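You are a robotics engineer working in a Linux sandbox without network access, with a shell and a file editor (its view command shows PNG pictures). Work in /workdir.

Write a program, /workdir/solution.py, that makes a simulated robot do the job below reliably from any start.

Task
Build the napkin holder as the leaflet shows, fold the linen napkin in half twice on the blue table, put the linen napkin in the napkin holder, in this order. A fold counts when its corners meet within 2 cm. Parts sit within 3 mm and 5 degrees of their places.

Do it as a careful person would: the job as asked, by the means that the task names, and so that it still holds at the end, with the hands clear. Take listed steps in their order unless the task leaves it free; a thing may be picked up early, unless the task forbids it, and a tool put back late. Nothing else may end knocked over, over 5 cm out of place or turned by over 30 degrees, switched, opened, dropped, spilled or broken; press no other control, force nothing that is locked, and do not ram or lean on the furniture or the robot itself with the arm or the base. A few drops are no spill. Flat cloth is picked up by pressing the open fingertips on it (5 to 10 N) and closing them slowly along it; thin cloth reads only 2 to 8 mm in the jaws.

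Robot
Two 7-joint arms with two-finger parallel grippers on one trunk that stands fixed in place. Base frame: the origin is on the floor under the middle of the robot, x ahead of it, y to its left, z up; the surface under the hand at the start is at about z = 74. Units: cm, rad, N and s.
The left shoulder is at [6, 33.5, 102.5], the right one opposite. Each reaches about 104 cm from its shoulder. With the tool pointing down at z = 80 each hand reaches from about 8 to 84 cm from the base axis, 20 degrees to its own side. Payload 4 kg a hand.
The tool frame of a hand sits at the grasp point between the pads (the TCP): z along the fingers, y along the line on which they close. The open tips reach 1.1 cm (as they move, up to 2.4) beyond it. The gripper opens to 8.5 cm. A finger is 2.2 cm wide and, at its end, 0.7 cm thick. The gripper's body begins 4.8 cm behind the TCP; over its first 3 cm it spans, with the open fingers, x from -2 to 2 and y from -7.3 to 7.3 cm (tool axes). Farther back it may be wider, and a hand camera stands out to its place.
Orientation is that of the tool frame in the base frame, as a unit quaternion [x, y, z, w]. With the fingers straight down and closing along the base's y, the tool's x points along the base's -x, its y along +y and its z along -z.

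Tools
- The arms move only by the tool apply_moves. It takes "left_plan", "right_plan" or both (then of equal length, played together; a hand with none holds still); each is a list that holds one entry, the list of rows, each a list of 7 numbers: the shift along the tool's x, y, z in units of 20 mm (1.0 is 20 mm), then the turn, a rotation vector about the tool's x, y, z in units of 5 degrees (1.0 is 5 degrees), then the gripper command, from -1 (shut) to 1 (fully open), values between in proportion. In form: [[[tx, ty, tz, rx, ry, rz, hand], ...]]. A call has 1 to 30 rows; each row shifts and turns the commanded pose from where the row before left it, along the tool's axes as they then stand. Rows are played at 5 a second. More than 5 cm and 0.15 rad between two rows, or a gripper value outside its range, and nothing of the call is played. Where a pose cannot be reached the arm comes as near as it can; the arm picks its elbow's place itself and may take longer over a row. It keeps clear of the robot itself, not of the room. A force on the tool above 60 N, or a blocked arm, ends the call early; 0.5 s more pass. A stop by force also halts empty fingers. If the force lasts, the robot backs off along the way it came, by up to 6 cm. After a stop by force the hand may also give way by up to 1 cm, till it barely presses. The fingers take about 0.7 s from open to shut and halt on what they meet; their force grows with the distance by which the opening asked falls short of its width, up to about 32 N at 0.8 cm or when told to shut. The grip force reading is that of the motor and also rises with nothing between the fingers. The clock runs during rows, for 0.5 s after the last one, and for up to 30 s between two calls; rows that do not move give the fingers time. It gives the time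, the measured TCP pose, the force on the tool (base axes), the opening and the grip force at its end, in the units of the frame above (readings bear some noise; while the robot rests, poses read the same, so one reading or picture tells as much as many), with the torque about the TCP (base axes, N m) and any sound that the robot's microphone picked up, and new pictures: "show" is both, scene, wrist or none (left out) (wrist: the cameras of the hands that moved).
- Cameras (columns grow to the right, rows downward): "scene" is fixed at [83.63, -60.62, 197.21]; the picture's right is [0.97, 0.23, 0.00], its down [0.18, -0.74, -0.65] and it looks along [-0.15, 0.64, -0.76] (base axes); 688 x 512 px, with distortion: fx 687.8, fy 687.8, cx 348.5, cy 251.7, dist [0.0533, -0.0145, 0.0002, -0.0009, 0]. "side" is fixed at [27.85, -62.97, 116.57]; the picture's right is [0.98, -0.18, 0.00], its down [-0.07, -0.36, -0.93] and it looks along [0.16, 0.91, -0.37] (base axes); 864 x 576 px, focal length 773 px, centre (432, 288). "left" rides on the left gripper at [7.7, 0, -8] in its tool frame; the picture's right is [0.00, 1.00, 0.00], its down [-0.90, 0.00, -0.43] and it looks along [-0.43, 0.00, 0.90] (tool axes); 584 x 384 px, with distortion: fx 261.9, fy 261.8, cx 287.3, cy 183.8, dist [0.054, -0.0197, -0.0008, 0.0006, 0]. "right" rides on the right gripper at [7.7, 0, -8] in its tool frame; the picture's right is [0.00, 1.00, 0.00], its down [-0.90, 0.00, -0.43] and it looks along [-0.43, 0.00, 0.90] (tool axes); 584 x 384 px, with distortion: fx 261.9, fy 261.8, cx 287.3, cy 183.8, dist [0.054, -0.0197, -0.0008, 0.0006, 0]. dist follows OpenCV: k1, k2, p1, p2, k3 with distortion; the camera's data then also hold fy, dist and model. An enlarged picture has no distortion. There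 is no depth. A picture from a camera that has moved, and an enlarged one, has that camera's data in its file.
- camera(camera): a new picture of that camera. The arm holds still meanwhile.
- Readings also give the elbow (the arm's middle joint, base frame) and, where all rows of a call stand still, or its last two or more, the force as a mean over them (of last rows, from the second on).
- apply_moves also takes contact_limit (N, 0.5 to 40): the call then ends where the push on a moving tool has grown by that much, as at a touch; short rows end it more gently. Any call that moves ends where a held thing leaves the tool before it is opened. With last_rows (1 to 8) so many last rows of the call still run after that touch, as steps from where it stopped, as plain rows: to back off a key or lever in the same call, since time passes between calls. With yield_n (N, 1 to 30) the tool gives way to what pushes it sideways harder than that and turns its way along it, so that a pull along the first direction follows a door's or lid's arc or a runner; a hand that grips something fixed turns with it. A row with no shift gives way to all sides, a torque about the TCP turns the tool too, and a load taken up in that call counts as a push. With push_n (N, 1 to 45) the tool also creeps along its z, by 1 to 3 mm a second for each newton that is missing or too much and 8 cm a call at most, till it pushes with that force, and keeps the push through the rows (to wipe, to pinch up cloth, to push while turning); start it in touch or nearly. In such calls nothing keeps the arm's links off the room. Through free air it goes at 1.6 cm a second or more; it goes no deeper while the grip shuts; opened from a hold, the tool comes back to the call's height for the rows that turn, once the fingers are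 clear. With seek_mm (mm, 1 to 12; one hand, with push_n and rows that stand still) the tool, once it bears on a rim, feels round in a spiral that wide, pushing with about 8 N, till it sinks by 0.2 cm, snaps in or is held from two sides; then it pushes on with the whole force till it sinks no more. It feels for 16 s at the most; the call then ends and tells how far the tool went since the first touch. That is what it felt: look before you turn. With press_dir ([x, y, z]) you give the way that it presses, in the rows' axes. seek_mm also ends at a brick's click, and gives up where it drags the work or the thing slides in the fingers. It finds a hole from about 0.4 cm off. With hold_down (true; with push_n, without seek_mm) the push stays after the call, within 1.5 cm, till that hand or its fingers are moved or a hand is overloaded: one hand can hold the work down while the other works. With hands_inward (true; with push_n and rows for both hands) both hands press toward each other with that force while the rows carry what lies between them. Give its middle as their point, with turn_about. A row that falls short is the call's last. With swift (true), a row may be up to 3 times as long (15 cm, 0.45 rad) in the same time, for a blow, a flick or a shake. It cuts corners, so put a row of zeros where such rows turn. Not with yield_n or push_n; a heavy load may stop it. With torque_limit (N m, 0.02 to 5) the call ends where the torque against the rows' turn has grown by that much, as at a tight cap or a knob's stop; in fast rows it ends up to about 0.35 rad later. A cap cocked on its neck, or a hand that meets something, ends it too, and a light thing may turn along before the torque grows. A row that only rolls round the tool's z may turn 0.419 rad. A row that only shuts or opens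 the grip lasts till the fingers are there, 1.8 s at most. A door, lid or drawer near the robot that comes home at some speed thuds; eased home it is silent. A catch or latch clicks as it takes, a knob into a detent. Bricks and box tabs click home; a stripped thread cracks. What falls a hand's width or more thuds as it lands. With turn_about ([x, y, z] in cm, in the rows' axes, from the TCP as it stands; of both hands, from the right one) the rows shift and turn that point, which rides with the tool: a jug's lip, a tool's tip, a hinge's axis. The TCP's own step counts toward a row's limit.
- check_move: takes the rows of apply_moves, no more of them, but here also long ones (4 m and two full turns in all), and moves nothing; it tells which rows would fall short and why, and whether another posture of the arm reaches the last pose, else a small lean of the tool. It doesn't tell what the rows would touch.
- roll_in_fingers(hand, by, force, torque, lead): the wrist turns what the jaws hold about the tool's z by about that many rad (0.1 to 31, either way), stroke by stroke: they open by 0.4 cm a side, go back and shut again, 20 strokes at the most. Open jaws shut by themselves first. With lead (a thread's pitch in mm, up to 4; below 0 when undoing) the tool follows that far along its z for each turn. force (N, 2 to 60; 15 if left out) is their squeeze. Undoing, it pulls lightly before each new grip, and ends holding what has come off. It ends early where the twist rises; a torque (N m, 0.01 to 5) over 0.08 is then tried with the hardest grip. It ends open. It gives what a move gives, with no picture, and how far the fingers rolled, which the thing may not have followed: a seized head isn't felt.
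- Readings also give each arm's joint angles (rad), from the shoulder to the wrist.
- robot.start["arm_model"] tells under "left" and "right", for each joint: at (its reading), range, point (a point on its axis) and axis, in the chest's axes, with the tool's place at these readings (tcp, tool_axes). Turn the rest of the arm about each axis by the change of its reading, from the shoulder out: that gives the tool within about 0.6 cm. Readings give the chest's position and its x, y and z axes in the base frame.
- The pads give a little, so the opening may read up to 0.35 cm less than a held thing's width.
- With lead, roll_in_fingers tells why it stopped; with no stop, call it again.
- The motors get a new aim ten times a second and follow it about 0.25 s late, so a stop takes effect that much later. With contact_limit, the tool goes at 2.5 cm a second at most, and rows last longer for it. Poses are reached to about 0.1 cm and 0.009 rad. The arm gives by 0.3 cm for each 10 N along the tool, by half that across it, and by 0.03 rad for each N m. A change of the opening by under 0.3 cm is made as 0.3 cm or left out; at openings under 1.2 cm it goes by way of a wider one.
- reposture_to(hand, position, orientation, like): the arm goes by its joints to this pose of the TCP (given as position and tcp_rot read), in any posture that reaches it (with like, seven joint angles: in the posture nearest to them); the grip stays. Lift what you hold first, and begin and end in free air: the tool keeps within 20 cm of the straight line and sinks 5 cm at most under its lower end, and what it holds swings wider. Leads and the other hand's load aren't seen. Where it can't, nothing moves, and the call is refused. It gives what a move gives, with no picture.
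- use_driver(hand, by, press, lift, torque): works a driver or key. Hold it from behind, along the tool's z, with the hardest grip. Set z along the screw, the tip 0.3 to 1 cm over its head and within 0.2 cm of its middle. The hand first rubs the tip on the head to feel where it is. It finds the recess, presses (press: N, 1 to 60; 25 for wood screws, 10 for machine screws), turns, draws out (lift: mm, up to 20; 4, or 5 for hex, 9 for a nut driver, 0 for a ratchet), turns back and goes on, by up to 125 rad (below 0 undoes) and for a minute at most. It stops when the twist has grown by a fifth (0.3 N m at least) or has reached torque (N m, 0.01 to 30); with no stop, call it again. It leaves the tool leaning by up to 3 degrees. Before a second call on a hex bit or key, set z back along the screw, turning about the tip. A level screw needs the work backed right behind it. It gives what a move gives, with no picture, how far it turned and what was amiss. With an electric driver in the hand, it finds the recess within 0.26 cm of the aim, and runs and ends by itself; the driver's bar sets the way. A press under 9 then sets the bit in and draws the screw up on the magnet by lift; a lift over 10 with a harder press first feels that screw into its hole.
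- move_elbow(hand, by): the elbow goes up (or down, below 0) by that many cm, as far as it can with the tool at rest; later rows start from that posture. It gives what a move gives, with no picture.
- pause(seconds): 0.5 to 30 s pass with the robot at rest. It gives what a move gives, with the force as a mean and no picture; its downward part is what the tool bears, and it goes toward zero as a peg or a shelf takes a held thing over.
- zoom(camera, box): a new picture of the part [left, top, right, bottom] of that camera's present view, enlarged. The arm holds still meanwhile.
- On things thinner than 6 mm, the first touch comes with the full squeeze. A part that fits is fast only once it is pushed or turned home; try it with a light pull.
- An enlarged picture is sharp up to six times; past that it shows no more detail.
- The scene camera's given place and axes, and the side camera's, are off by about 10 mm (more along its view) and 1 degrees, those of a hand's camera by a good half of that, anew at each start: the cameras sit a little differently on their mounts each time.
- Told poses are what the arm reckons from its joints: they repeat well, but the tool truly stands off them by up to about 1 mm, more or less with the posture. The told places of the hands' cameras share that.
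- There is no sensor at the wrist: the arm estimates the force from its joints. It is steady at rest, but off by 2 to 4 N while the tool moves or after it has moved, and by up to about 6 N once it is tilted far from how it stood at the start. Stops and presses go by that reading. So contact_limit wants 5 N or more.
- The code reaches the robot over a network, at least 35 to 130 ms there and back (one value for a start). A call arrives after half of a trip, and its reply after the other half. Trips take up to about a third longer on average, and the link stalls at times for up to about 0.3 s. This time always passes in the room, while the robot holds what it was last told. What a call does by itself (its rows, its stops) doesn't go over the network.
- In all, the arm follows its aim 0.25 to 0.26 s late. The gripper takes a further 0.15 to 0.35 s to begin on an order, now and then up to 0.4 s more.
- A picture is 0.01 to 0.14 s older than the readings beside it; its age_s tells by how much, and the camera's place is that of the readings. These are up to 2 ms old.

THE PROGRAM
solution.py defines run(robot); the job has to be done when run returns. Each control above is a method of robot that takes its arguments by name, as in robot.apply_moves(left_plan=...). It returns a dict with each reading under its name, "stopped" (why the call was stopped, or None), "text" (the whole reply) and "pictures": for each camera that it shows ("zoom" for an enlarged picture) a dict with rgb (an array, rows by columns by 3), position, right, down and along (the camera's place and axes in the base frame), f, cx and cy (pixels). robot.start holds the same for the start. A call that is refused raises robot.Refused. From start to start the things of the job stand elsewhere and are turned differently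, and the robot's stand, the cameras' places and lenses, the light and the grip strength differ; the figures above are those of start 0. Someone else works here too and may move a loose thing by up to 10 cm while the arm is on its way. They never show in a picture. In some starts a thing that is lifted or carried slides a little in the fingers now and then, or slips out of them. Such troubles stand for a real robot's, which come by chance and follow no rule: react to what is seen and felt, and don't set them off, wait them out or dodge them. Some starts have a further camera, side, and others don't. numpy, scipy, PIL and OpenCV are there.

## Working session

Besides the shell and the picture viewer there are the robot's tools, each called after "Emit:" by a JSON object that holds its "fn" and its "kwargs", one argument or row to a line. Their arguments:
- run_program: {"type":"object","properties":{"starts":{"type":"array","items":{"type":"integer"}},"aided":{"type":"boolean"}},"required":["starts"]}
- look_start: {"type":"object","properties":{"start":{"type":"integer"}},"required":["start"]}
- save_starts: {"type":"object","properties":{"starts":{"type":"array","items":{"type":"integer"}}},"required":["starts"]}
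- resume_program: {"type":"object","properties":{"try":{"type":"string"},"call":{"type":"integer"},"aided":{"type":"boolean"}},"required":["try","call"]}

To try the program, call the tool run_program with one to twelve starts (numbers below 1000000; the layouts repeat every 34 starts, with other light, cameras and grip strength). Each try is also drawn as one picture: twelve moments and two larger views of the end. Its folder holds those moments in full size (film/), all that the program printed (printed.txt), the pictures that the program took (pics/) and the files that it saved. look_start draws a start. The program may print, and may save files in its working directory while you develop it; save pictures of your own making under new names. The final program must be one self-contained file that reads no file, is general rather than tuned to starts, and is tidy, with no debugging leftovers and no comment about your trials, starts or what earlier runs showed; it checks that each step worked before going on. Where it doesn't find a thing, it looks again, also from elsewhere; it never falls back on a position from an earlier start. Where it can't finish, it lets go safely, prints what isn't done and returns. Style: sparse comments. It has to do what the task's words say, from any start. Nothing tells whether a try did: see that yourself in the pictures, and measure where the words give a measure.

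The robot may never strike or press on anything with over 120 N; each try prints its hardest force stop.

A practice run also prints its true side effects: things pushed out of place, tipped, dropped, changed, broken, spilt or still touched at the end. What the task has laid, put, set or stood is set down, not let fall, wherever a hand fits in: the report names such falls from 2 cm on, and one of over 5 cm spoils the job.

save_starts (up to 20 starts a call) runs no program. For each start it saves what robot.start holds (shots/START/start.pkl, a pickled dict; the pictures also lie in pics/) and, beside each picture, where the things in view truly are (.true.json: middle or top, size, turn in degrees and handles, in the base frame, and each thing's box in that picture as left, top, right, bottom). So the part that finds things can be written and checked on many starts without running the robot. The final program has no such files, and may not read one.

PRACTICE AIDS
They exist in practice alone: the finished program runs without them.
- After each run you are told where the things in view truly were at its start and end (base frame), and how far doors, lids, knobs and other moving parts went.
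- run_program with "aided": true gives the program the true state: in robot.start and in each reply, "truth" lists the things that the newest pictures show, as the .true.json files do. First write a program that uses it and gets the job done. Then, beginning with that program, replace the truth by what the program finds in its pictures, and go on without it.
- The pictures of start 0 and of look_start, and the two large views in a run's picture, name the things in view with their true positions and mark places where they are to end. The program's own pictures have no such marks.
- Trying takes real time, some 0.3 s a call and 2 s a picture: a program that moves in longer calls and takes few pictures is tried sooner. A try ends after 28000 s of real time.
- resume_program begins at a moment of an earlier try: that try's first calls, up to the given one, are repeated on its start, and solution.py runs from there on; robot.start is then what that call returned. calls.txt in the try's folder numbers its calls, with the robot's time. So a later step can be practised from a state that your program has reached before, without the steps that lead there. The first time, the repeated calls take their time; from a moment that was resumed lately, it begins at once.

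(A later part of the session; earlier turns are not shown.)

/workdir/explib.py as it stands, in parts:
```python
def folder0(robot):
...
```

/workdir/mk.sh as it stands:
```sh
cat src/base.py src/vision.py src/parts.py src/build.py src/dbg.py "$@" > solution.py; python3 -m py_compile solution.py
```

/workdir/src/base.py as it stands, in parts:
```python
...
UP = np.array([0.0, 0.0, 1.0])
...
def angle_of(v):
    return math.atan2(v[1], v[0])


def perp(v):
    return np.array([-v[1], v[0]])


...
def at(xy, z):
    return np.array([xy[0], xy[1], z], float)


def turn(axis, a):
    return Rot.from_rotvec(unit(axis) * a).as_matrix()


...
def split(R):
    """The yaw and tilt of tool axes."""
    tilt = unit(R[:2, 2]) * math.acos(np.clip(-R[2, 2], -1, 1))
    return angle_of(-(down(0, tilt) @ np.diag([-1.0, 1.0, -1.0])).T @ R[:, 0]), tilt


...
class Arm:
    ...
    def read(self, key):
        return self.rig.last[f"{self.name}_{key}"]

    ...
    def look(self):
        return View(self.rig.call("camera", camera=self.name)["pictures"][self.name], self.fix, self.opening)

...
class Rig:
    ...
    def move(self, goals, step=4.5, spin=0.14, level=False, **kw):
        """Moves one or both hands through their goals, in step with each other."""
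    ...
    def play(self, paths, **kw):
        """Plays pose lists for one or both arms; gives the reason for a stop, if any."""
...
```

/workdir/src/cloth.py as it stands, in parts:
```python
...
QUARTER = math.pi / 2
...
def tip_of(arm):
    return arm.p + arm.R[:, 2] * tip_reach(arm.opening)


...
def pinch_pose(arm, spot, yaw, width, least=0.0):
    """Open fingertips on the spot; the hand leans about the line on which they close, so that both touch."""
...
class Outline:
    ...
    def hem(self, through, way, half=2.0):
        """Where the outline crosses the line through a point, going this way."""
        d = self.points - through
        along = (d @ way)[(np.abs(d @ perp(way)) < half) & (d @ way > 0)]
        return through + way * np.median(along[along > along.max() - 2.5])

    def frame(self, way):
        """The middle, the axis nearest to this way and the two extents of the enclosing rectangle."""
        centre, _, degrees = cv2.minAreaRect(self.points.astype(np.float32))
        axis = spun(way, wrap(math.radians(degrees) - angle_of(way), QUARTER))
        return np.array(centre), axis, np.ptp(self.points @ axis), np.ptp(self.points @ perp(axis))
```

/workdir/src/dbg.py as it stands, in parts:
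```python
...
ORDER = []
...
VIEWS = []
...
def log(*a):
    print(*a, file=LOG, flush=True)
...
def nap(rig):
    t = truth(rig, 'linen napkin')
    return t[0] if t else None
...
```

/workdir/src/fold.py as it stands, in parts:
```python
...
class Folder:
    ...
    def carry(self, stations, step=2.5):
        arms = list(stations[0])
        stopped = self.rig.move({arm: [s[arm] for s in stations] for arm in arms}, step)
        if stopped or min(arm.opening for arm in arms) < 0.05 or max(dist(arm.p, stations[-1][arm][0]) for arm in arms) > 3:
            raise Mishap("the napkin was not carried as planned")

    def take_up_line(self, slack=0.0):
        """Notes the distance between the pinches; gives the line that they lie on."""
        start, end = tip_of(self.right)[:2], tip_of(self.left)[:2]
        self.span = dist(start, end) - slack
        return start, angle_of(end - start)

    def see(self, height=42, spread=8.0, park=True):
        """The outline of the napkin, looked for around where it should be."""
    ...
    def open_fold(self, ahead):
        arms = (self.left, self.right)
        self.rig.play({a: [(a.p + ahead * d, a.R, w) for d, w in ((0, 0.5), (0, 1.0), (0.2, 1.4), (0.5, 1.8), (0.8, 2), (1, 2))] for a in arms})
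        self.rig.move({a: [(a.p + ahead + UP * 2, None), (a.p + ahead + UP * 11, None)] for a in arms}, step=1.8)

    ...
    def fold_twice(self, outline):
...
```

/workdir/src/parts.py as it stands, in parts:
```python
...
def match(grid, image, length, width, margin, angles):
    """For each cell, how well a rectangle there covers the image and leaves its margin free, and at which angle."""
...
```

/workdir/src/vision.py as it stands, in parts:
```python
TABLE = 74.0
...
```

Emit:
{"fn": "run_program", "kwargs": {
  "starts": [0,3,13,15,16,19,20,25,33,61,23,7],
  "aided": true
}}

```text
start 0: the program ran to its end; ended at 660 s after 332 calls; force stops 0; side effects: none; picture: runs/040_start0/film.png
truly, at the start (base frame, cm): napkin holder middle [56.6, 6.3, 74.9], turned -6.0 degrees; corner post middle [38.2, 51.1, 76.4], turned 84.0 degrees; corner post middle [47.1, 35.6, 76.4], turned -125.0 degrees; corner post middle [53.5, 60.1, 76.4], turned 125.0 degrees; corner post middle [42.2, 47.5, 76.4], turned -111.0 degrees; side slat middle [56.8, 28.4, 75.8], turned -163.0 degrees; side slat middle [47.7, 41.4, 75.8], turned 179.0 degrees; side slat middle [65.4, 47.4, 75.8], turned -89.0 degrees; linen napkin middle [57.0, 71.2, 76.2], its own corners [[57.9, 68.5, 74.6], [64.5, 63.5, 74.9], [65.4, 71.6, 77.6], [42.3, 77.5, 74.2]], 24% lying open; blue table top [68.5, 49.0, 74.0], turned 180.0 degrees; napkin holder top [56.6, 6.3, 75.8], turned -6.0 degrees
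truly, at the end (base frame, cm): napkin holder middle [56.6, 6.3, 74.9], turned -6.0 degrees; corner post middle [43.2, -4.5, 77.0], turned 84.0 degrees; corner post middle [45.8, 19.7, 77.0], turned -96.0 degrees; corner post middle [67.5, -7.2, 77.0], turned 84.0 degrees; corner post middle [70.1, 17.1, 77.0], turned -96.0 degrees; side slat middle [68.7, 5.0, 76.7], turned -96.0 degrees; side slat middle [58.0, 18.4, 76.7], turned 174.0 degrees; side slat middle [44.5, 7.5, 76.7], turned -96.0 degrees; linen napkin middle [57.8, 6.1, 76.2], its own corners [[50.0, 14.9, 76.1], [52.1, 13.2, 76.7], [48.7, 14.4, 76.4], [50.7, 15.4, 76.7]], 26% lying open; napkin holder top [56.6, 6.3, 75.8], turned -6.0 degrees; leaflet middle [82.6, 46.7, 87.3], turned -85.0 degrees; tulip middle [69.8, -33.6, 74.9], turned -171.0 degrees
Starting over: the napkin was not carried as planned

start 3: the program ran to its end; ended at 709 s after 362 calls; force stops 0; side effects: none; picture: runs/040_start3/film.png
truly, at the start (base frame, cm): napkin holder middle [55.9, 12.4, 74.9], turned -78.0 degrees; corner post middle [65.3, 41.4, 76.4], turned -143.0 degrees; corner post middle [40.8, 61.2, 76.4], turned -53.0 degrees; corner post middle [59.9, 45.1, 76.4], turned -68.0 degrees; corner post middle [59.7, 34.3, 76.4], turned 40.0 degrees; side slat middle [48.3, 47.6, 75.8], turned -93.0 degrees; side slat middle [44.8, 43.6, 75.8], turned -91.0 degrees; side slat middle [53.5, 43.0, 75.8], turned -80.0 degrees; linen napkin middle [52.5, 81.9, 76.2], its own corners [[54.8, 78.7, 74.2], [61.4, 77.3, 74.4], [58.7, 82.7, 79.0], [38.1, 86.2, 74.3]], 23% lying open; blue table top [68.5, 49.0, 74.0], turned 180.0 degrees; napkin holder top [55.9, 12.4, 75.8],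 turned -78.0 degrees
truly, at the end (base frame, cm): napkin holder middle [55.6, 9.0, 74.9], turned -83.0 degrees; corner post middle [66.1, 22.7, 77.0], turned -173.0 degrees; corner post middle [45.1, -4.6, 77.0], turned -83.0 degrees; corner post middle [42.0, 19.6, 77.0], turned -83.0 degrees; corner post middle [69.3, -1.4, 77.0], turned 7.0 degrees; side slat middle [57.2, -3.0, 76.7], turned -173.0 degrees; side slat middle [54.1, 21.2, 76.7], turned -173.0 degrees; side slat middle [67.7, 10.7, 76.7], turned -82.0 degrees; linen napkin middle [56.7, 9.5, 76.2], its own corners [[48.4, 17.8, 75.9], [50.9, 18.6, 76.5], [47.8, 18.0, 76.2], [48.2, 18.0, 75.9]], 26% lying open; blue table top [68.5, 49.0, 74.0], turned 180.0 degrees; napkin holder top [55.6, 9.0, 75.8], turned -83.0 degrees; leaflet middle [87.7, 33.8, 87.3], turned -81.0 degrees; radio middle [88.8, -32.9, 83.6], turned -83.0 degrees
truly, parts that move: radio volume knob turns from 0 (shut) to 270 (open) degrees: 0 at the start, 0 to 0 on the way, 0 at the end
Starting over: a pinch came up empty

start 13: the program ran to its end; ended at 921 s after 443 calls; force stops 0; side effects: none; picture: runs/040_start13/film.png
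truly, at the start (base frame, cm): napkin holder middle [53.9, 18.4, 74.9], turned 4.0 degrees; corner post middle [48.6, 65.4, 76.4], turned -29.0 degrees; corner post middle [41.6, 49.1, 76.4], turned -176.0 degrees; corner post middle [44.8, 37.0, 76.4], turned -172.0 degrees; corner post middle [45.2, 54.5, 76.4], turned 30.0 degrees; side slat middle [51.6, 45.5, 75.8], turned -82.0 degrees; side slat middle [60.7, 45.5, 75.8], turned -105.0 degrees; side slat middle [66.4, 60.6, 75.8], turned 90.0 degrees; linen napkin middle [55.6, 78.3, 76.1], its own corners [[57.9, 75.5, 74.5], [64.0, 72.2, 75.1], [58.6, 79.4, 78.7], [41.8, 85.1, 74.3]], 25% lying open; blue table top [68.5, 49.0, 74.0], turned 180.0 degrees; napkin holder top [53.9, 18.4, 75.8], turned 4.0 degrees
truly, at the end (base frame, cm): napkin holder middle [53.1, 7.3, 74.9], turned 0.0 degrees; corner post middle [65.2, 19.6, 77.0], turned 0.0 degrees; corner post middle [40.9, -4.9, 77.0], turned -180.0 degrees; corner post middle [65.4, -4.8, 77.0], turned -180.0 degrees; corner post middle [40.9, 19.5, 77.0], turned 90.0 degrees; side slat middle [65.3, 7.4, 76.7], turned -90.0 degrees; side slat middle [53.1, 19.5, 76.7], turned -180.0 degrees; side slat middle [40.9, 7.3, 76.7], turned 90.0 degrees; linen napkin middle [56.5, 57.4, 74.3], its own corners [[36.7, 71.9, 74.6], [46.3, 38.2, 74.1], [64.9, 41.8, 75.5], [66.4, 74.1, 74.2]], 78% lying open; blue table top [68.5, 49.0, 74.0], turned 180.0 degrees; napkin holder top [53.1, 7.3, 75.8], turned 0.0 degrees; leaflet middle [88.4, 44.1, 87.3], turned -99.0 degrees
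Starting over: the second fold is not even
Starting over: the first fold is not even

start 15: the program ran to its end; ended at 542 s after 294 calls; force stops 0; side effects: none; picture: runs/040_start15/film.png
truly, at the start (base frame, cm): napkin holder middle [53.1, 14.8, 74.9], turned 139.0 degrees; corner post middle [39.2, 50.8, 76.4], turned -148.0 degrees; corner post middle [42.5, 45.4, 76.4], turned 177.0 degrees; corner post middle [41.2, 55.5, 76.4], turned -107.0 degrees; corner post middle [54.4, 60.3, 76.4], turned 107.0 degrees; side slat middle [54.8, 46.3, 75.8], turned 57.0 degrees; side slat middle [46.3, 65.1, 75.8], turned 177.0 degrees; side slat middle [65.7, 48.8, 75.8], turned 76.0 degrees; linen napkin middle [54.7, 76.0, 76.0], its own corners [[56.5, 72.1, 74.1], [63.3, 69.0, 74.9], [61.3, 79.0, 76.3], [41.0, 79.4, 74.1]], 22% lying open; blue table top [68.5, 49.0, 74.0], turned 180.0 degrees; napkin holder top [53.1, 14.8, 75.8], turned 139.0 degrees
truly, at the end (base frame, cm): napkin holder middle [53.7, 12.3, 74.9], turned 138.0 degrees; corner post middle [71.0, 13.3, 77.0], turned -132.0 degrees; corner post middle [36.5, 11.4, 77.0], turned 138.0 degrees; corner post middle [52.8, 29.5, 77.0], turned -132.0 degrees; corner post middle [54.6, -4.9, 77.0], turned 138.0 degrees; side slat middle [44.7, 20.5, 76.7], turned 48.0 degrees; side slat middle [45.6, 3.3, 76.7], turned 138.0 degrees; side slat middle [62.8, 4.2, 76.7], turned 48.0 degrees; linen napkin middle [55.8, 9.9, 76.2], its own corners [[52.6, 21.9, 75.9], [52.2, 21.4, 75.9], [53.3, 21.3, 75.9], [56.0, 20.5, 76.4]], 25% lying open; blue table top [68.5, 49.0, 74.0], turned 180.0 degrees; napkin holder top [53.7, 12.3, 75.8], turned 138.0 degrees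; leaflet middle [88.3, 34.2, 87.3], turned -83.0 degrees
Starting over: a pinch came up empty
Starting over: a pinch came up empty

start 16: the program ran to its end; ended at 757 s after 361 calls; force stops 0; side effects: none; picture: runs/040_start16/film.png
truly, at the start (base frame, cm): napkin holder middle [49.5, 8.9, 74.9], turned 158.0 degrees; corner post middle [54.8, 35.9, 76.4], turned -135.0 degrees; corner post middle [39.3, 55.0, 76.4], turned -9.0 degrees; corner post middle [59.2, 30.1, 76.4], turned 111.0 degrees; corner post middle [56.0, 42.9, 76.4], turned -124.0 degrees; side slat middle [51.5, 54.1, 75.8], turned -133.0 degrees; side slat middle [36.5, 39.3, 75.8], turned -111.0 degrees; side slat middle [61.5, 47.0, 75.8], turned -89.0 degrees; linen napkin middle [50.5, 72.8, 75.8], its own corners [[52.6, 70.7, 75.1], [58.5, 66.8, 74.6], [49.1, 65.2, 74.1], [37.3, 81.3, 74.2]], 27% lying open; blue table top [63.5, 49.0, 74.0], turned 180.0 degrees; napkin holder top [49.5, 8.9, 75.8], turned 158.0 degrees; leaflet middle [80.0, 52.1, 87.3], turned -91.0 degrees
truly, at the end (base frame, cm): napkin holder middle [49.5, 8.9, 74.9], turned 158.0 degrees; corner post middle [56.2, -7.0, 77.0], turned -112.0 degrees; corner post middle [65.4, 15.6, 77.0], turned -24.0 degrees; corner post middle [33.6, 2.2, 77.0], turned 68.0 degrees; corner post middle [42.8, 24.8, 77.0], turned -112.0 degrees; side slat middle [60.8, 4.3, 76.7], turned -112.0 degrees; side slat middle [38.2, 13.5, 76.7], turned -112.0 degrees; side slat middle [44.9, -2.4, 76.7], turned -22.0 degrees; linen napkin middle [49.5, 39.2, 74.5], its own corners [[53.7, 22.2, 75.8], [30.5, 27.5, 76.1], [37.0, 58.8, 74.1], [70.4, 50.7, 74.8]], 82% lying open; blue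 table top [63.5, 49.0, 74.0], turned 180.0 degrees; napkin holder top [49.5, 8.9, 75.8], turned 158.0 degrees; leaflet middle [80.0, 52.1, 87.3], turned -91.0 degrees
Starting over: the second fold is not even
Starting over: the napkin was not carried as planned
Starting over: the napkin was not carried as planned

start 19: the program ran to its end; ended at 502 s after 261 calls; force stops 0; side effects: none; picture: runs/040_start19/film.png
truly, at the start (base frame, cm): napkin holder middle [48.1, 11.2, 74.9], turned 50.0 degrees; corner post middle [44.4, 42.9, 76.4], turned -178.0 degrees; corner post middle [45.0, 38.8, 76.4], turned -88.0 degrees; corner post middle [62.6, 34.1, 76.4], turned -52.0 degrees; corner post middle [42.7, 61.8, 76.4], turned 17.0 degrees; side slat middle [49.7, 49.3, 75.8], turned -95.0 degrees; side slat middle [56.0, 46.7, 75.8], turned -92.0 degrees; side slat middle [65.3, 56.1, 75.8], turned 81.0 degrees; linen napkin middle [48.8, 78.3, 76.2], its own corners [[50.7, 74.8, 74.1], [56.7, 71.4, 74.2], [57.5, 78.8, 77.4], [34.8, 83.5, 74.1]], 21% lying open; blue table top [63.5, 49.0, 74.0], turned 180.0 degrees; napkin holder top [48.1, 11.2, 75.8], turned 50.0 degrees
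truly, at the end (base frame, cm): napkin holder middle [48.0, 11.2, 74.9], turned 50.0 degrees; corner post middle [46.5, 28.4, 77.0], turned 140.0 degrees; corner post middle [30.8, 9.7, 77.0], turned -40.0 degrees; corner post middle [65.2, 12.7, 77.0], turned -40.0 degrees; corner post middle [49.5, -6.0, 77.0], turned 50.0 degrees; side slat middle [40.2, 1.8, 76.7], turned -40.0 degrees; side slat middle [55.9, 20.5, 76.7], turned -40.0 degrees; side slat middle [38.7, 19.1, 76.7], turned 50.0 degrees; linen napkin middle [48.6, 11.0, 76.1], its own corners [[48.0, 23.7, 77.2], [50.1, 21.4, 76.0], [46.7, 22.7, 75.9], [47.2, 22.4, 76.2]], 27% lying open; blue table top [63.5, 49.0, 74.0], turned 180.0 degrees; napkin holder top [48.0, 11.2, 75.8], turned 50.0 degrees; leaflet middle [82.4, 39.3, 87.3], turned -87.0 degrees

start 20: the program ran to its end; ended at 721 s after 344 calls; force stops 0; side effects: none; picture: runs/040_start20/film.png
truly, at the start (base frame, cm): napkin holder middle [55.3, 9.0, 74.9], turned -80.0 degrees; corner post middle [39.3, 31.2, 76.4], turned 121.0 degrees; corner post middle [41.5, 37.0, 76.4], turned 162.0 degrees; corner post middle [44.7, 42.6, 76.4], turned -137.0 degrees; corner post middle [38.1, 51.0, 76.4], turned -76.0 degrees; side slat middle [69.9, 40.4, 75.8], turned -92.0 degrees; side slat middle [55.8, 43.8, 75.8], turned 66.0 degrees; side slat middle [63.2, 38.9, 75.8], turned -92.0 degrees; linen napkin middle [55.9, 71.8, 75.9], its own corners [[58.5, 69.6, 74.3], [65.6, 66.3, 74.6], [62.7, 72.4, 78.8], [41.2, 76.6, 74.4]], 24% lying open; blue table top [68.5, 44.0, 74.0], turned -180.0 degrees; napkin holder top [55.3, 9.0, 75.8], turned -80.0 degrees
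truly, at the end (base frame, cm): napkin holder middle [54.4, 3.8, 74.9], turned -88.0 degrees; corner post middle [42.6, -8.9, 77.0], turned 92.0 degrees; corner post middle [66.1, 16.4, 77.0], turned -178.0 degrees; corner post middle [67.1, -8.0, 77.0], turned -178.0 degrees; corner post middle [41.8, 15.5, 77.0], turned -88.0 degrees; side slat middle [54.0, 16.0, 76.7], turned -178.0 degrees; side slat middle [54.9, -8.4, 76.7], turned 2.0 degrees; side slat middle [66.6, 4.2, 76.7], turned -88.0 degrees; linen napkin middle [54.8, 3.0, 76.1], its own corners [[45.8, 11.2, 76.1], [45.7, 10.4, 76.0], [47.2, 11.9, 76.4], [46.0, 10.9, 76.0]], 26% lying open; blue table top [68.5, 44.0, 74.0], turned -180.0 degrees; napkin holder top [54.4, 3.8, 75.8], turned -88.0 degrees; leaflet middle [88.9, 32.7, 87.3], turned -81.0 degrees; radio middle [88.8, -37.9, 83.6], turned -83.0 degrees

start 25: the program ran to its end; ended at 885 s after 436 calls; force stops 0; side effects: none; picture: runs/040_start25/film.png
truly, at the start (base frame, cm): napkin holder middle [52.5, 7.8, 74.9], turned 92.0 degrees; corner post middle [69.0, 63.0, 76.4], turned 11.0 degrees; corner post middle [49.6, 50.2, 76.4], turned 30.0 degrees; corner post middle [49.1, 63.2, 76.4], turned -106.0 degrees; corner post middle [54.6, 54.0, 76.4], turned 4.0 degrees; side slat middle [47.1, 30.9, 75.8], turned 177.0 degrees; side slat middle [62.5, 39.7, 75.8], turned -92.0 degrees; side slat middle [69.3, 43.3, 75.8], turned 100.0 degrees; linen napkin middle [59.2, 75.6, 76.3], its own corners [[60.0, 72.8, 74.1], [66.2, 68.7, 74.1], [68.3, 74.2, 77.5], [45.7, 83.7, 74.1]], 23% lying open; blue table top [68.5, 49.0, 74.0], turned 180.0 degrees; napkin holder top [52.5, 7.8, 75.8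], turned 92.0 degrees
truly, at the end (base frame, cm): napkin holder middle [52.5, 6.8, 74.9], turned 91.0 degrees; corner post middle [64.9, -5.2, 77.0], turned 1.0 degrees; corner post middle [40.4, -5.6, 77.0], turned 1.0 degrees; corner post middle [40.1, 18.8, 77.0], turned -89.0 degrees; corner post middle [64.4, 19.2, 77.0], turned 1.0 degrees; side slat middle [52.3, 19.0, 76.7], turned -179.0 degrees; side slat middle [40.3, 6.6, 76.7], turned -89.0 degrees; side slat middle [52.7, -5.4, 76.7], turned -179.0 degrees; linen napkin middle [57.9, 36.5, 74.5], its own corners [[63.6, 21.6, 74.3], [46.7, 26.3, 74.1], [37.9, 49.8, 74.2], [67.8, 55.1, 74.2]], 70% lying open; blue table top [68.5, 49.0, 74.0], turned 180.0 degrees; napkin holder top [52.5, 6.8, 75.8], turned 91.0 degrees; leaflet middle [85.4, 42.6, 87.3], turned -92.0 degrees
Starting over: the napkin was not carried as planned

start 33: the program ran to its end; ended at 922 s after 460 calls; force stops 0; side effects: none; picture: runs/040_start33/film.png
truly, at the start (base frame, cm): napkin holder middle [53.6, 3.5, 74.9], turned 15.0 degrees; corner post middle [39.9, 31.8, 76.4], turned -111.0 degrees; corner post middle [50.4, 59.3, 76.4], turned 177.0 degrees; corner post middle [51.1, 28.2, 76.4], turned -33.0 degrees; corner post middle [47.6, 38.5, 76.4], turned -146.0 degrees; side slat middle [55.0, 46.3, 75.8], turned -95.0 degrees; side slat middle [61.7, 36.5, 75.8], turned -97.0 degrees; side slat middle [67.7, 45.1, 75.8], turned -99.0 degrees; linen napkin middle [57.6, 72.1, 75.8], its own corners [[59.8, 70.4, 74.9], [65.8, 66.8, 75.0], [54.2, 63.5, 74.1], [45.7, 81.2, 74.3]], 28% lying open; blue table top [68.5, 44.0, 74.0], turned 180.0 degrees; napkin holder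 top [53.6, 3.5, 75.8], turned 15.0 degrees
truly, at the end (base frame, cm): napkin holder middle [53.6, 3.5, 74.9], turned 15.0 degrees; corner post middle [62.3, 18.4, 77.0], turned -77.0 degrees; corner post middle [44.8, -11.4, 77.0], turned -165.0 degrees; corner post middle [38.7, 12.2, 77.0], turned -75.0 degrees; corner post middle [68.5, -5.2, 77.0], turned -165.0 degrees; side slat middle [65.4, 6.6, 76.7], turned -75.0 degrees; side slat middle [41.8, 0.3, 76.7], turned -75.0 degrees; side slat middle [50.5, 15.3, 76.7], turned -165.0 degrees; linen napkin middle [61.0, 37.4, 74.8], its own corners [[70.4, 21.5, 74.6], [47.4, 19.5, 74.3], [46.1, 54.5, 75.0], [71.0, 48.1, 76.7]], 67% lying open; blue table top [68.5, 44.0, 74.0], turned 180.0 degrees; napkin holder top [53.6, 3.5, 75.8], turned 15.0 degrees; leaflet middle [87.8, 41.3, 87.3], turned -95.0 degrees
Starting over: the napkin was not carried as planned
Starting over: the napkin was not carried as planned
Starting over: the napkin was not carried as planned
Starting over: the napkin was not carried as planned
Starting over: the napkin was not carried as planned

start 61: the program ran to its end; ended at 954 s after 459 calls; force stops 0; side effects: none; picture: runs/040_start61/film.png
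truly, at the start (base frame, cm): napkin holder middle [43.9, 13.1, 74.9], turned -117.0 degrees; corner post middle [30.8, 56.5, 76.4], turned -78.0 degrees; corner post middle [30.5, 36.5, 76.4], turned -36.0 degrees; corner post middle [33.4, 64.0, 76.4], turned 119.0 degrees; corner post middle [39.1, 60.0, 76.4], turned -13.0 degrees; side slat middle [43.2, 53.6, 75.8], turned -86.0 degrees; side slat middle [48.9, 56.4, 75.8], turned -100.0 degrees; side slat middle [57.6, 60.2, 75.8], turned -79.0 degrees; linen napkin middle [40.7, 84.2, 75.8], its own corners [[42.9, 82.4, 74.0], [49.6, 78.5, 74.6], [47.5, 84.4, 77.3], [26.2, 91.2, 74.4]], 25% lying open; blue table top [58.5, 54.0, 74.0], turned 180.0 degrees; napkin holder top [43.9, 13.1, 75.8], turned -117.0 degrees; leaflet middle [77.4, 44.5, 87.3], turned -87.0 degrees
truly, at the end (base frame, cm): napkin holder middle [43.7, 13.1, 74.9], turned -118.0 degrees; corner post middle [60.1, 18.3, 77.0], turned -117.0 degrees; corner post middle [27.2, 8.0, 77.0], turned -28.0 degrees; corner post middle [48.8, -3.3, 77.0], turned 152.0 degrees; corner post middle [38.5, 29.6, 77.0], turned -28.0 degrees; side slat middle [49.3, 23.9, 76.7], turned -28.0 degrees; side slat middle [54.5, 7.4, 76.7], turned -117.0 degrees; side slat middle [38.0, 2.3, 76.7], turned -28.0 degrees; linen napkin middle [44.7, 10.8, 76.4], its own corners [[38.7, 22.4, 76.0], [40.7, 22.6, 75.9], [39.9, 20.4, 75.9], [39.6, 19.8, 76.1]], 26% lying open; blue table top [58.5, 54.0, 74.0], turned 180.0 degrees; napkin holder top [43.7, 13.1, 75.8], turned -118.0 degrees; leaflet middle [77.4, 44.5, 87.3], turned -87.0 degrees; radio middle [78.8, -27.9, 83.6], turned -83.0 degrees; tulip middle [59.8, -28.6, 74.9], turned -171.0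 degrees
Starting over: the napkin was not carried as planned
Starting over: a pinch came up empty

start 23: the program ran to its end; ended at 812 s after 404 calls; force stops 0; side effects: none; picture: runs/040_start23/film.png
truly, at the start (base frame, cm): napkin holder middle [53.8, 10.8, 74.9], turned -34.0 degrees; corner post middle [38.1, 36.0, 76.4], turned -7.0 degrees; corner post middle [61.2, 34.9, 76.4], turned 123.0 degrees; corner post middle [49.4, 40.4, 76.4], turned -125.0 degrees; corner post middle [51.2, 60.5, 76.4], turned -147.0 degrees; side slat middle [41.6, 46.9, 75.8], turned 89.0 degrees; side slat middle [65.8, 53.0, 75.8], turned -104.0 degrees; side slat middle [54.8, 46.3, 75.8], turned -85.0 degrees; linen napkin middle [57.5, 76.1, 75.9], its own corners [[58.5, 72.6, 74.2], [64.7, 69.2, 74.6], [63.8, 76.8, 78.3], [43.6, 84.8, 74.1]], 25% lying open; blue table top [68.5, 49.0, 74.0], turned 180.0 degrees; napkin holder top [53.8, 10.8, 75.8], turned -34.0 degrees
truly, at the end (base frame, cm): napkin holder middle [53.8, 10.8, 74.9], turned -34.0 degrees; corner post middle [70.7, 14.1, 77.0], turned -34.0 degrees; corner post middle [50.4, 27.7, 77.0], turned 147.0 degrees; corner post middle [57.2, -6.2, 77.0], turned -124.0 degrees; corner post middle [36.9, 7.4, 77.0], turned -124.0 degrees; side slat middle [64.0, 4.0, 76.7], turned 56.0 degrees; side slat middle [43.7, 17.6, 76.7], turned -124.0 degrees; side slat middle [60.6, 21.0, 76.7], turned -34.0 degrees; linen napkin middle [55.4, 50.6, 74.3], its own corners [[37.8, 59.0, 74.5], [37.9, 35.1, 74.1], [72.2, 34.3, 75.9], [70.6, 54.4, 75.3]], 79% lying open; blue table top [68.5, 49.0, 74.0], turned 180.0 degrees; napkin holder top [53.8, 10.8, 75.8],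 turned -34.0 degrees; leaflet middle [86.7, 39.5, 87.3], turned -96.0 degrees
truly, parts that move: radio volume knob turns from 0 (shut) to 270 (open) degrees: 0 at the start, 0 to 0 on the way, 0 at the end
Starting over: the napkin was not carried as planned
Starting over: the napkin was not carried as planned
Starting over: the napkin was not carried as planned

start 7: the program ran to its end; ended at 158 s after 102 calls; force stops 0; side effects: none; picture: runs/040_start7/film.png
truly, at the start (base frame, cm): napkin holder middle [54.8, 13.5, 74.9], turned 81.0 degrees; corner post middle [40.2, 40.5, 76.4], turned -43.0 degrees; corner post middle [44.0, 46.9, 76.4], turned 177.0 degrees; corner post middle [45.2, 62.5, 76.4], turned 84.0 degrees; corner post middle [40.1, 53.5, 76.4], turned -38.0 degrees; side slat middle [54.4, 43.6, 75.8], turned -96.0 degrees; side slat middle [59.9, 56.3, 75.8], turned -93.0 degrees; side slat middle [45.3, 69.3, 75.8], turned -177.0 degrees; linen napkin middle [54.7, 81.0, 76.0], its own corners [[56.5, 77.1, 74.1], [63.3, 74.0, 74.9], [61.3, 84.0, 76.3], [41.0, 84.4, 74.1]], 22% lying open; blue table top [68.5, 54.0, 74.0], turned 180.0 degrees; napkin holder top [54.8, 13.5, 75.8], turned 81.0 degrees
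truly, at the end (base frame, cm): napkin holder middle [54.8, 13.5, 74.9], turned 81.0 degrees; corner post middle [40.2, 40.5, 76.4], turned -43.0 degrees; corner post middle [44.0, 46.9, 76.4], turned 177.0 degrees; corner post middle [45.2, 62.5, 76.4], turned 84.0 degrees; corner post middle [40.1, 53.5, 76.4], turned -38.0 degrees; side slat middle [42.7, 15.4, 76.7], turned -99.0 degrees; side slat middle [56.8, 9.3, 77.6], turned -15.0 degrees; side slat middle [56.7, 25.5, 76.7], turned 171.0 degrees; linen napkin middle [54.7, 81.0, 76.0], its own corners [[56.5, 77.1, 74.1], [63.3, 74.0, 74.9], [61.3, 84.0, 76.3], [41.0, 84.4, 74.1]], 22% lying open; blue table top [68.5, 54.0, 74.0], turned 180.0 degrees; napkin holder top [54.8, 13.5, 75.8], turned 81.0 degrees
```

```bash
cd /workdir; cat > sumry.py <<'E'
import sys,re,glob
run=sys.argv[1]; mode=sys.argv[2] if len(sys.argv)>2 else 'f'
for d in sorted(glob.glob(f'runs/{run}_start*'),key=lambda d:int(d.split('start')[1])):
    L=open(d+'/log.txt').read().split('\n'); s=d.split('start')[1]
    head=' '.join(l.split(' Fri')[0].split(' Sat')[0][:26] for l in L if l.startswith(('variant','lane')))
    if mode=='s':
        o=[]
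        for l in L:
            m=re.match(r'\[(\d+)s c(\d+) v(\d+)\] (\S+) ?(.*)',l)
            if m:
                t,r=m[4],m[5]
                if t=='seen': o.append(f"v{m[3]}:{float(r.split()[1]):.2f}")
                elif t=='round': o.append('D' if int(r) else 'S')
                elif t=='mishap': o.append('!'+r.replace('the napkin was ','')[:9]+r[r.rfind(' w '):].replace(' w ','/').replace(' ','/'))
                elif t=='middles' and r.startswith('True'): o.append('m('+' '.join(r.split()[1:3])+')')
                elif t=='end': o.append('END')
            elif 'TEXT' in l: o.append('T'+l.split()[1][0]+''.join(re.findall(r'joint (\d)',l)))
            elif 'Trouble:' in l or 'Error' in l: o.append(l[-30:])
        print(s,head,' '.join(o))
    else:
        print('==',s,head); pin=''
        for l in L:
            m=re.match(r'\[(\d+)s c(\d+) v(\d+)\] (\S+) ?(.*)',l)
            if not m: continue
            t,r=m[4],m[5]
            if t=='pinched': pin='pin '+' '.join(f'{a}/{b}' for a,b in re.findall(r'lean (\S+) F \S+ w (\S+)',r))
            if t=='unjam': pin+=' U'+r
            k=re.search(r'F[12] .*',r)
            if k and t in('hung','seen','end'):
                sz=re.search(r'size (\S+ \S+)',r); kk=re.sub(r' +',' ',k[0]).replace('[ ','[').replace(' ]',']')
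                if 'F1' in kk: kk=kk.split(' z ')[0]
                else: kk=kk.split(' z ')[0] if t=='hung' else kk.split(' top')[0]
                if t=='hung' and 'F1' in kk: continue
                print(f' c{m[2]} v{m[3]}',t,sz[1] if sz else pin if t=='hung' else '',kk)
E
python3 sumry.py 040 s; python3 sumry.py 040 f
```

```text
0 variant 11 1 lane 24.534679412841797 34 v29:0.25 S !not carri/0.21/0.0 v36:0.19 S v42:0.40 v44:0.47 D v46:0.68 S v51:0.58 v53:0.67 D v55:0.96 m(1.3 34.99) D v57:0.92 m(0.16 35.55) v61:0.52 v65:0.27 END
3 variant 6 0 lane 26.957286834716797 34 Tr4 Tr4 Tr4 v30:0.23 S v37:0.37 v39:0.31 S !a pinch c/0.03/4.03 v41:0.30 S v47:0.41 v49:0.64 D v51:0.76 S v56:0.51 v58:0.86 m(-0.65 34.24) D v60:0.99 m(0.18 35.25) v64:0.51 v68:0.26 END
7 variant 5 1 Tr4 Tr4 Tr4 le: the holder is not complete
13 variant 2 0 lane 43.566986083984375 34 Tr4 Tr4 Tr4 v35:0.25 S v40:0.52 v42:0.78 m(-0.83 31.0) D v44:0.91 m(0.04 35.27) v48:0.43 v52:0.28 !the secon/8.48/2.05 v54:0.28 S v61:0.18 v63:0.23 S v68:0.44 v70:0.78 m(-1.94 31.23) D v72:0.91 m(0.6 35.26) v76:0.43 !the first/8.51/2.08 v78:0.42 S v84:0.25 v86:0.45 S v93:0.46 the napkin could not be folded
15 variant 4 0 lane 36.537540435791016 34 Tr4 Tr4 Tr4 v30:0.22 S !a pinch c/0.0/8.52 v32:0.23 S !a pinch c/0.0/4.0 v34:0.23 S v42:0.51 v44:0.62 D v46:0.99 m(-0.84 35.29) D v48:0.92 m(0.26 35.42) v52:0.49 v56:0.25 END
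16 variant 10 0 lane 30.093259811401367 29 v29:0.28 S v35:0.35 v37:0.97 m(0.68 34.82) v41:0.52 Tl4 v45:0.30 !the secon/8.51/1.95 v47:0.29 S !not carri/0.03/4.03 v49:0.29 S !not carri/0.03/4.03 v51:0.29 S v57:0.44 v59:0.50 D v61:0.85 m(-0.66 30.75) D v63:0.99 S v69:0.56 v71:0.68 D the napkin could not be folded
19 variant 8 0 lane 33.94868087768555 29. v29:0.22 S v36:0.38 v38:0.43 D v40:0.84 m(-0.35 34.09) D v42:0.92 m(0.64 35.55) v46:0.52 v50:0.27 END
20 variant 3 1 lane 20.209228515625 34.50 v30:0.23 S v36:0.54 v38:0.84 S v43:0.52 v45:0.77 D v48:0.89 S v53:0.51 v55:0.83 m(-1.45 32.6) D v57:1.00 m(0.54 35.1) v61:0.52 v65:0.27 END
23 variant 1 1 lane 34.10087203979492 34. v31:0.26 S v36:0.47 !not carri/0.0/0.17 v38:0.16 S v44:0.44 v46:0.83 D !not carri/0.0/0.21 v48:0.18 S v53:0.41 v55:0.75 m(-3.02 28.13) D v57:0.80 D !not carri/0.0/0.28 v59:0.19 S v66:0.24 v68:0.64 m(-0.45 25.44) D v70:0.74 m(-0.13 26.79) D the napkin could not be folded
25 variant 0 0 lane 23.583585739135742 34 v30:0.24 S v35:0.50 v37:0.81 S !not carri/0.19/0.0 v43:0.24 S v49:0.28 v51:0.38 S v58:0.35 v60:0.77 S v66:0.80 v68:0.83 m(-0.66 33.38) D v70:0.92 S v75:0.55 v77:0.80 D v79:0.97 S v84:0.45 the napkin could not be folded
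33 variant 9 1 lane 23.473834991455078 34 v29:0.28 S v35:0.54 v37:0.75 S !not carri/0.2/0.0 v44:0.18 S !not carri/0.0/4.0 v46:0.18 S !not carri/0.0/4.0 v48:0.18 S v55:0.59 v57:0.86 S v63:0.48 !not carri/0.0/0.16 v65:0.17 S v71:0.38 !not carri/0.0/0.24 v73:0.17 S v80:0.31 v82:0.32 S v88:0.60 the napkin could not be folded
61 variant 7 1 lane 34.24161911010742 24. v35:0.24 S v41:0.68 !not carri/0.0/0.83 v43:0.19 S v51:0.28 v53:0.39 S v58:0.51 v60:0.87 S v65:0.53 v67:0.84 D !a pinch c/0.21/0.0 v69:0.16 S v74:0.27 v76:0.52 S v82:0.83 v84:0.90 m(0.33 35.15) v88:0.51 v92:0.27 END
== 0 variant 11 1 lane 24.534679412841797 34
 c305 v61 seen 36.75 18.45 F1 near [0.9 0.7 0.] far [2.7 1.2 0.3]
 c311 v62 hung pin 0.30/0.53 0.00/0.21 F2 max 4.5 x [-2. 0.2 -0.5 2.3] y [0.9 -0.9 -1.1 1.]
 c318 v65 seen 19.51 18.85 F2 max 11.6 x [-2.7 -4.5 0.1 7.1] y [1. -0.1 -0.5 -0.4] z [74.1 74.1 74.8 74.1]
 c324 v66 hung pin 0.38/0.36 0.00/0.44 F2 max 4.7 x [-2. -0. -0.4 2.5] y [1. -0.2 -1.1 0.5]
 c332 v70 end  F2 max 3.6 x [0.3 -1.7 1.7 -0.4] y [0.9 -0.1 -1.3 0.4] z [76.7 76.4 76.7 76.1]
== 3 variant 6 0 lane 26.957286834716797 34
 c335 v64 seen 36.16 18.57 F1 near [-0.4 0.2 0.] far [0. 0.2 0.1]
 c341 v65 hung pin 0.38/0.41 0.00/0.43 F2 max 3.3 x [-1.3 -0. 1. 0.4] y [0.7 -0.2 0.1 -0.7]
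 c348 v68 seen 18.63 18.39 F2 max 2.2 x [0.2 0.5 0.5 -1.2] y [0. -0.4 -0.2 0.5] z [74.1 74.7 75.5 74.3]
 c354 v69 hung pin 0.30/0.41 0.00/0.35 F2 max 2.8 x [-1.1 0. 0.8 0.2] y [1. -0.3 -0.8 0.2]
 c362 v73 end  F2 max 3.2 x [-1. -0.6 -0.4 2.1] y [-0.1 -0.1 -0.3 0.5] z [76.2 75.9 75.9 76.5]
== 7 variant 5 1
== 13 variant 2 0 lane 43.566986083984375 34
 c239 v48 seen 35.37 16.66 F1 near [0.6 2.1 0.1] far [2.1 3.5 0.1]
 c245 v49 hung pin 0.96/0.64 0.00/0.35 F2 max 4.0 x [0.5 0. -0.6 0.] y [1.7 -0.4 -1.3 0.2]
 c252 v52 seen 19.43 20.89 F2 max 4.0 x [-0.1 2. -1.4 -0.6] y [2.4 -0.2 -1.4 -0.8] z [74.1 75.9 74.2 74.4]
 c357 v76 seen 34.43 16.80 F1 near [-0.4 2.3 -0.1] far [0. 3.1 0.]
== 15 variant 4 0 lane 36.537540435791016 34
 c268 v52 seen 35.75 18.15 F1 near [-0.3 0.1 0.] far [0.1 0.2 0.]
 c274 v53 hung pin 0.64/0.36 0.00/0.32 F2 max 2.6 x [-0.4 0.4 -0.1 0.1] y [0.3 0.1 -0.4 -0.2]
 c281 v56 seen 18.39 19.02 F2 max 2.4 x [-0.5 0.6 1.1 -1.1] y [0.7 -0.1 -0.8 0.1] z [74.1 74.5 74.6 74.3]
 c287 v57 hung pin 0.34/0.48 0.00/0.28 F2 max 7.0 x [-1.5 0.6 -0.5 1.3] y [-0.5 -1.4 0.6 1.5]
 c294 v61 end  F2 max 3.9 x [-0.9 -1.3 -0.2 2.5] y [0.6 0.1 0. -0.8] z [75.9 75.9 75.9 76.4]
== 16 variant 10 0 lane 30.093259811401367 29
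 c211 v41 seen 36.08 18.79 F1 near [-3.3 3. 0.] far [-0.3 -0.1 0.2]
 c217 v42 hung pin 0.32/0.35 0.00/0.19 F2 max 11.3 x [-1.6 -1.7 4.9 -1.7] y [4.8 -6.1 -1.5 2.8]
 c224 v45 seen 22.55 21.23 F2 max 10.7 x [-1.7 0.4 3. -1.6] y [4.8 -5.6 -2.6 3.2] z [74.1 75.3 74.1 74.3]
== 19 variant 8 0 lane 33.94868087768555 29.
 c235 v46 seen 36.39 18.62 F1 near [-3. 3.5 0.3] far [-0.5 -0.1 0.1]
 c241 v47 hung pin 0.44/0.36 0.00/0.48 F2 max 3.4 x [-1.5 0.3 -0.3 1.5] y [0.8 -1.6 0.8 -0.1]
 c248 v50 seen 19.02 18.34 F2 max 2.3 x [-0.1 -0.6 1. -0.4] y [0.3 -1.2 0.2 0.5] z [74.1 75. 74.2 75.1]
 c254 v51 hung pin 0.30/0.48 0.00/0.71 F2 max 3.5 x [-0.7 0.2 0.1 0.4] y [0.9 -0.9 -0.5 0.3]
 c261 v55 end  F2 max 3.6 x [0. -0.8 -1.3 2.1] y [1.2 -0.1 0.2 -1.1] z [77.2 76.2 75.9 76.]
== 20 variant 3 1 lane 20.209228515625 34.50
 c317 v61 seen 36.50 18.68 F1 near [-0.3 0.6 0.4] far [-0.6 0.3 -0.1]
 c323 v62 hung pin 0.30/0.52 0.00/0.44 F2 max 1.8 x [-0.9 0. 0.2 0.6] y [0.5 -0.2 0. -0.4]
 c330 v65 seen 18.44 18.61 F2 max 1.1 x [-0.1 -0.3 -0.2 0.6] y [0.3 -0.4 -0. 0.2] z [74.7 74.1 74.1 74.3]
 c336 v66 hung pin 0.30/0.84 0.00/0.36 F2 max 3.4 x [-1.5 0.5 0.2 0.8] y [0.8 -0.5 0.1 -0.5]
 c344 v70 end  F2 max 2.2 x [1. -0.5 -0.4 -0.2] y [0.8 -0.7 0.1 -0.2] z [76.4 76. 76.1 76.]
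== 23 variant 1 1 lane 34.10087203979492 34.
== 25 variant 0 0 lane 23.583585739135742 34
== 33 variant 9 1 lane 23.473834991455078 34
== 61 variant 7 1 lane 34.24161911010742 24.
 c432 v88 seen 36.81 18.95 F1 near [1.8 0.4 -0.1] far [1. 0.1 0.2]
 c438 v89 hung pin 0.32/0.39 0.00/0.29 F2 max 3.2 x [-1.1 -0.8 0.7 1.1] y [1.1 1. -1.1 -1.]
 c445 v92 seen 18.80 18.90 F2 max 2.5 x [0. -1.1 0.7 0.4] y [1.2 0.9 -0.9 -1.1] z [74.1 74.2 74.3 74.1]
 c451 v93 hung pin 0.36/0.36 0.00/0.31 F2 max 2.8 x [-0.1 -0.5 0.1 0.6] y [1. 0.8 -0.9 -0.8]
 c459 v97 end  F2 max 3.0 x [1. -1. -0.1 0.2] y [1.3 1.1 -1.5 -0.9] z [75.9 76. 76.1 75.9]
```

```bash
cd /workdir; cat explib.py; nproc; for s in 20 25; do grep -E "^variant|BUILT|DONE" runs/040_start$s/log.txt; done; grep -h TEXT runs/040_start{3,16}/log.txt | cut -c1-420 | sed -n '1p;4p'; python3 seen.py v/a.jpg 8 040:20:38,48 040:25:37,60,70,79 040:33:37,57 040:61:60 040:16:37,63 040:19:42 040:0:57,61,65 040:61:84
```

```text
def folder0(robot):
    rig = Rig(robot)
    rig.left.fix=np.array([0.056,-0.153,-0.112,0.0028,-0.0055,-0.0047])
    room=Room.__new__(Room); room.grid=grid=Grid((14, -22), (96, 112), 0.3); room.near=35.0; room.right=-9.4
    room.foot=np.array([73.74,38.89]); room.back=unit([1,0.09]); room.ends=(-14.3,28)
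    level = np.dstack([grid.xy, np.full(grid.xy.shape[:2], TABLE)])
    room.top = np.all((grid.xy > (room.near, room.right)) & (grid.xy < (room.near + 64, 100)), -1) & (room.leaflet_gap(level) > 0.3)
    b=Builder(rig); b.room=room; b.base=Box(BASE,(56.6,6.3,74.9),turn(UP,math.radians(-6+180))); b.filled=GROOVES+HOLES
    return Folder(rig,room,b.base,b.seated())
2
variant 3 1 Fri Dec 25 14:14:09 2026
BUILT 7 156 Fri Dec 25 14:20:07 2026
DONE Fri Dec 25 14:51:51 2026
variant 0 0 Fri Dec 25 14:13:57 2026
BUILT 7 153 Fri Dec 25 14:19:10 2026
DONE Fri Dec 25 15:04:07 2026
   TEXT right hand out of reach, approached as far as the arm can: row 6 (row 6: joint 4 at its end (1 is at the shoulder); short by 3.1 cm and 0.017 rad) [-0.05  0.53  0.73  1.3  -0.34  1.43 -2.39] [ 0.81  1.2   0.03  0.06 -0.02  1.88  2.17] [ 50.63  55.68 103.17] [54.1  16.91 96.26] ['circle:564', 'view_from:558', 'via:155', 'move:184']
   TEXT left hand out of reach, approached as far as the arm can: row 6 (row 6: joint 4 at its end (1 is at the shoulder); short by 0.4 cm and 0.0 rad) [-1.53  1.26 -1.5   2.53 -1.42 -1.11  0.5 ] [ 1.49  1.01  0.43  1.29 -0.31  0.52  0.5 ] [32.59 47.71 77.82] [32.2  32.85 77.79] ['fold_and_stow:1359', 'fold_twice:1301', 'lay:1257', 'open_fold:1262']
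```

View /workdir/v/a.jpg

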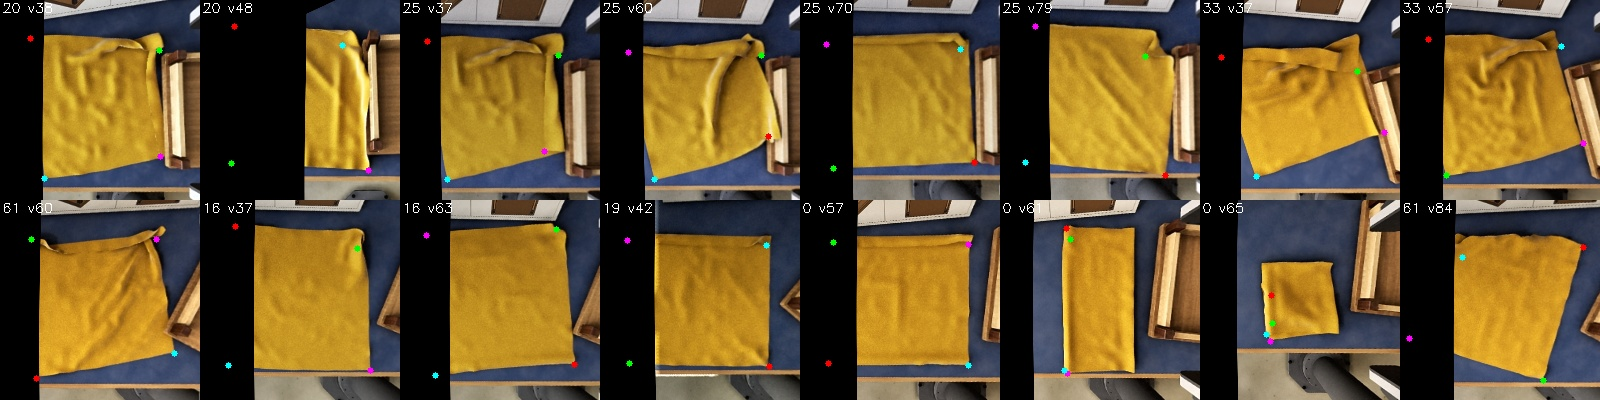

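```bash
cd /workdir; cat > exp.py <<'E'
import traceback,os
def kk(rig):
    rig.left.look(); return np.array(nap(rig)['own_corners'])
def cycle(f,sense,w,inset,drift,tilt,force,pics=False,flip=True):
    # sense: +1 when the spine lies on the far side
    rig,L,Rt=f.rig,f.left,f.right
    o=f.see(36,0,park=True); k0=np.array(nap(rig)['own_corners'])[ORDER]
    middle,axis,_,width=o.frame(X); u,inward=perp(axis),-axis*sense; yaw=angle_of(axis)-QUARTER; poses={}
    for arm,side,least in ((Rt,-1,0.3),(L,1,0.0)):
        spot=o.hem(middle+u*side*(width/2-1.9),-inward,0.8)+inward*inset
        p,R=pinch_pose(arm,at(spot,TABLE),yaw+(math.pi if arm is L and pics else 0),w,least)
        T=Rot.from_rotvec(np.cross(-UP,at(inward,0))*tilt).as_matrix(); s=at(spot,TABLE)
        poses[arm]=(s+T@(p-s)+UP*abs(tilt)*(w/2+0.5),T@R)
    for a in poses: a.width=w
    rig.move({a:[(at(a.p,max(a.p[2],86)),None),(at(p,87),R),(p+UP*2.5,R)] for a,(p,R) in poses.items()})
    rig.move({a:[(p+UP*0.7,R),(p+UP*0.45,R)] for a,(p,R) in poses.items()},step=0.7)
    rig.play({a:[(a.p,a.R,w)]*5 for a in poses},push_n=force)
    z0=[round(a.p[2]-poses[a][0][2],2) for a in poses]
    d=at(inward,0)*drift
    if pics:
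        L.look()
        for t0,t1 in ((0,.35),(.35,.7),(.7,1)):
            rig.play({a:[(a.p+d*(t1-t0)*min(t,1),a.R,w*(1-t0-(t1-t0)*min(t,1))) for t in np.arange(1,5)/2] for a in poses},push_n=force); L.look()
    else:
        rig.play({a:[(a.p+d*min(t,1),a.R,w*max(1-t,0)) for t in np.arange(1,11)/8] for a in poses},push_n=force)
    ws=Rt.opening,L.opening; z1=[round(tip_of(a)[2]-74,2) for a in poses]
    start,angle=f.take_up_line()
    def hold(c,h,b=0):
        s=f.hold(np.array(c),QUARTER,h,b)
        if pics: s[L]=(s[L][0],s[L][1]@turn(UP,math.pi))
        return s
    f.carry([hold(start+inward,8),hold(start+inward*5,20)])
    kh=kk(rig)[ORDER]; ws2=Rt.opening,L.opening
    new=-sense if flip else sense; y=f.lane+3
    if new>0: f.carry([hold((f.near+dx,y),h,0.3) for dx,h in ((-3,20),(-3,12.5),(4,10),(13,6),(20,1.6))],2.6)
    else: f.carry([hold((f.near+4.5+dx,y),h,-0.3) for dx,h in ((26,21),(25.5,17.4),(13,13.6),(7,7),(0,1.6))],2.6)
    f.open_fold(at(X*new,0)); f.where=np.array([f.near+13,y+7])
    k1=kk(rig)[ORDER]
    ln=lambda k,s: -(k[:,0]-k[:,0].mean())*s
    top=[3,2,1,0] if sense>0 else [0,1,2,3]
    a,b=ln(k0,sense)[top],ln(k1,new)[top]; ya,yb=(k0[:,1]-k0[:,1].mean())[top],(k1[:,1]-k1[:,1].mean())[top]
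    log(f'v{len(VIEWS)-1} s{sense} w{w} i{inset} d{drift} t{tilt} F{force} z {z0[0]} {z0[1]} {z1[0]} {z1[1]} open {ws} {ws2}\n   len(bottom..top) {a.round(1)} hang {(kh[:,2].mean()-kh[:,2])[top].round(1)} d {(b-a).round(1)} y {ya.round(1)} dy {(yb-ya).round(1)}')
    return new
def run(robot):
    global OBLIQUE,OPEN2,EDGE
    OPEN2,OBLIQUE,EDGE=5,0.0,1
    f=folder0(robot); rig=f.rig; log(time.ctime())
    try:
        f.where=np.array([f.near+19,34.]); o=f.see(40,0)
        k=np.array(nap(rig)['own_corners']); near=[i for i in range(4) if k[i,0]<50]; far=[i for i in range(4) if k[i,0]>50]
        ORDER[:]=[1,2,3,0]
        log(k)
        f.fold_twice(o); s=1
        for i,p in enumerate([(4.6,1.6,2.3,0,8,True),(4.6,1.6,2.3,0.2,8,True),(2.6,0.7,1.3,0,8),(2.6,0.7,1.3,0.25,8),(4.6,1.6,2.3,0.1,18),(3.6,1.0,0,0.15,8),(3.6,1.0,1.8,0.4,8),(3.6,1.0,1.8,0.15,8)]):
            s=cycle(f,s,*p)
    except Exception: log(traceback.format_exc())
    log('DONE',time.ctime())
E
sh mk.sh src/cloth.py src/fold.py explib.py exp.py; python3 -c "import solution" ; rm -f log.txt
```

```text
(no output)
```

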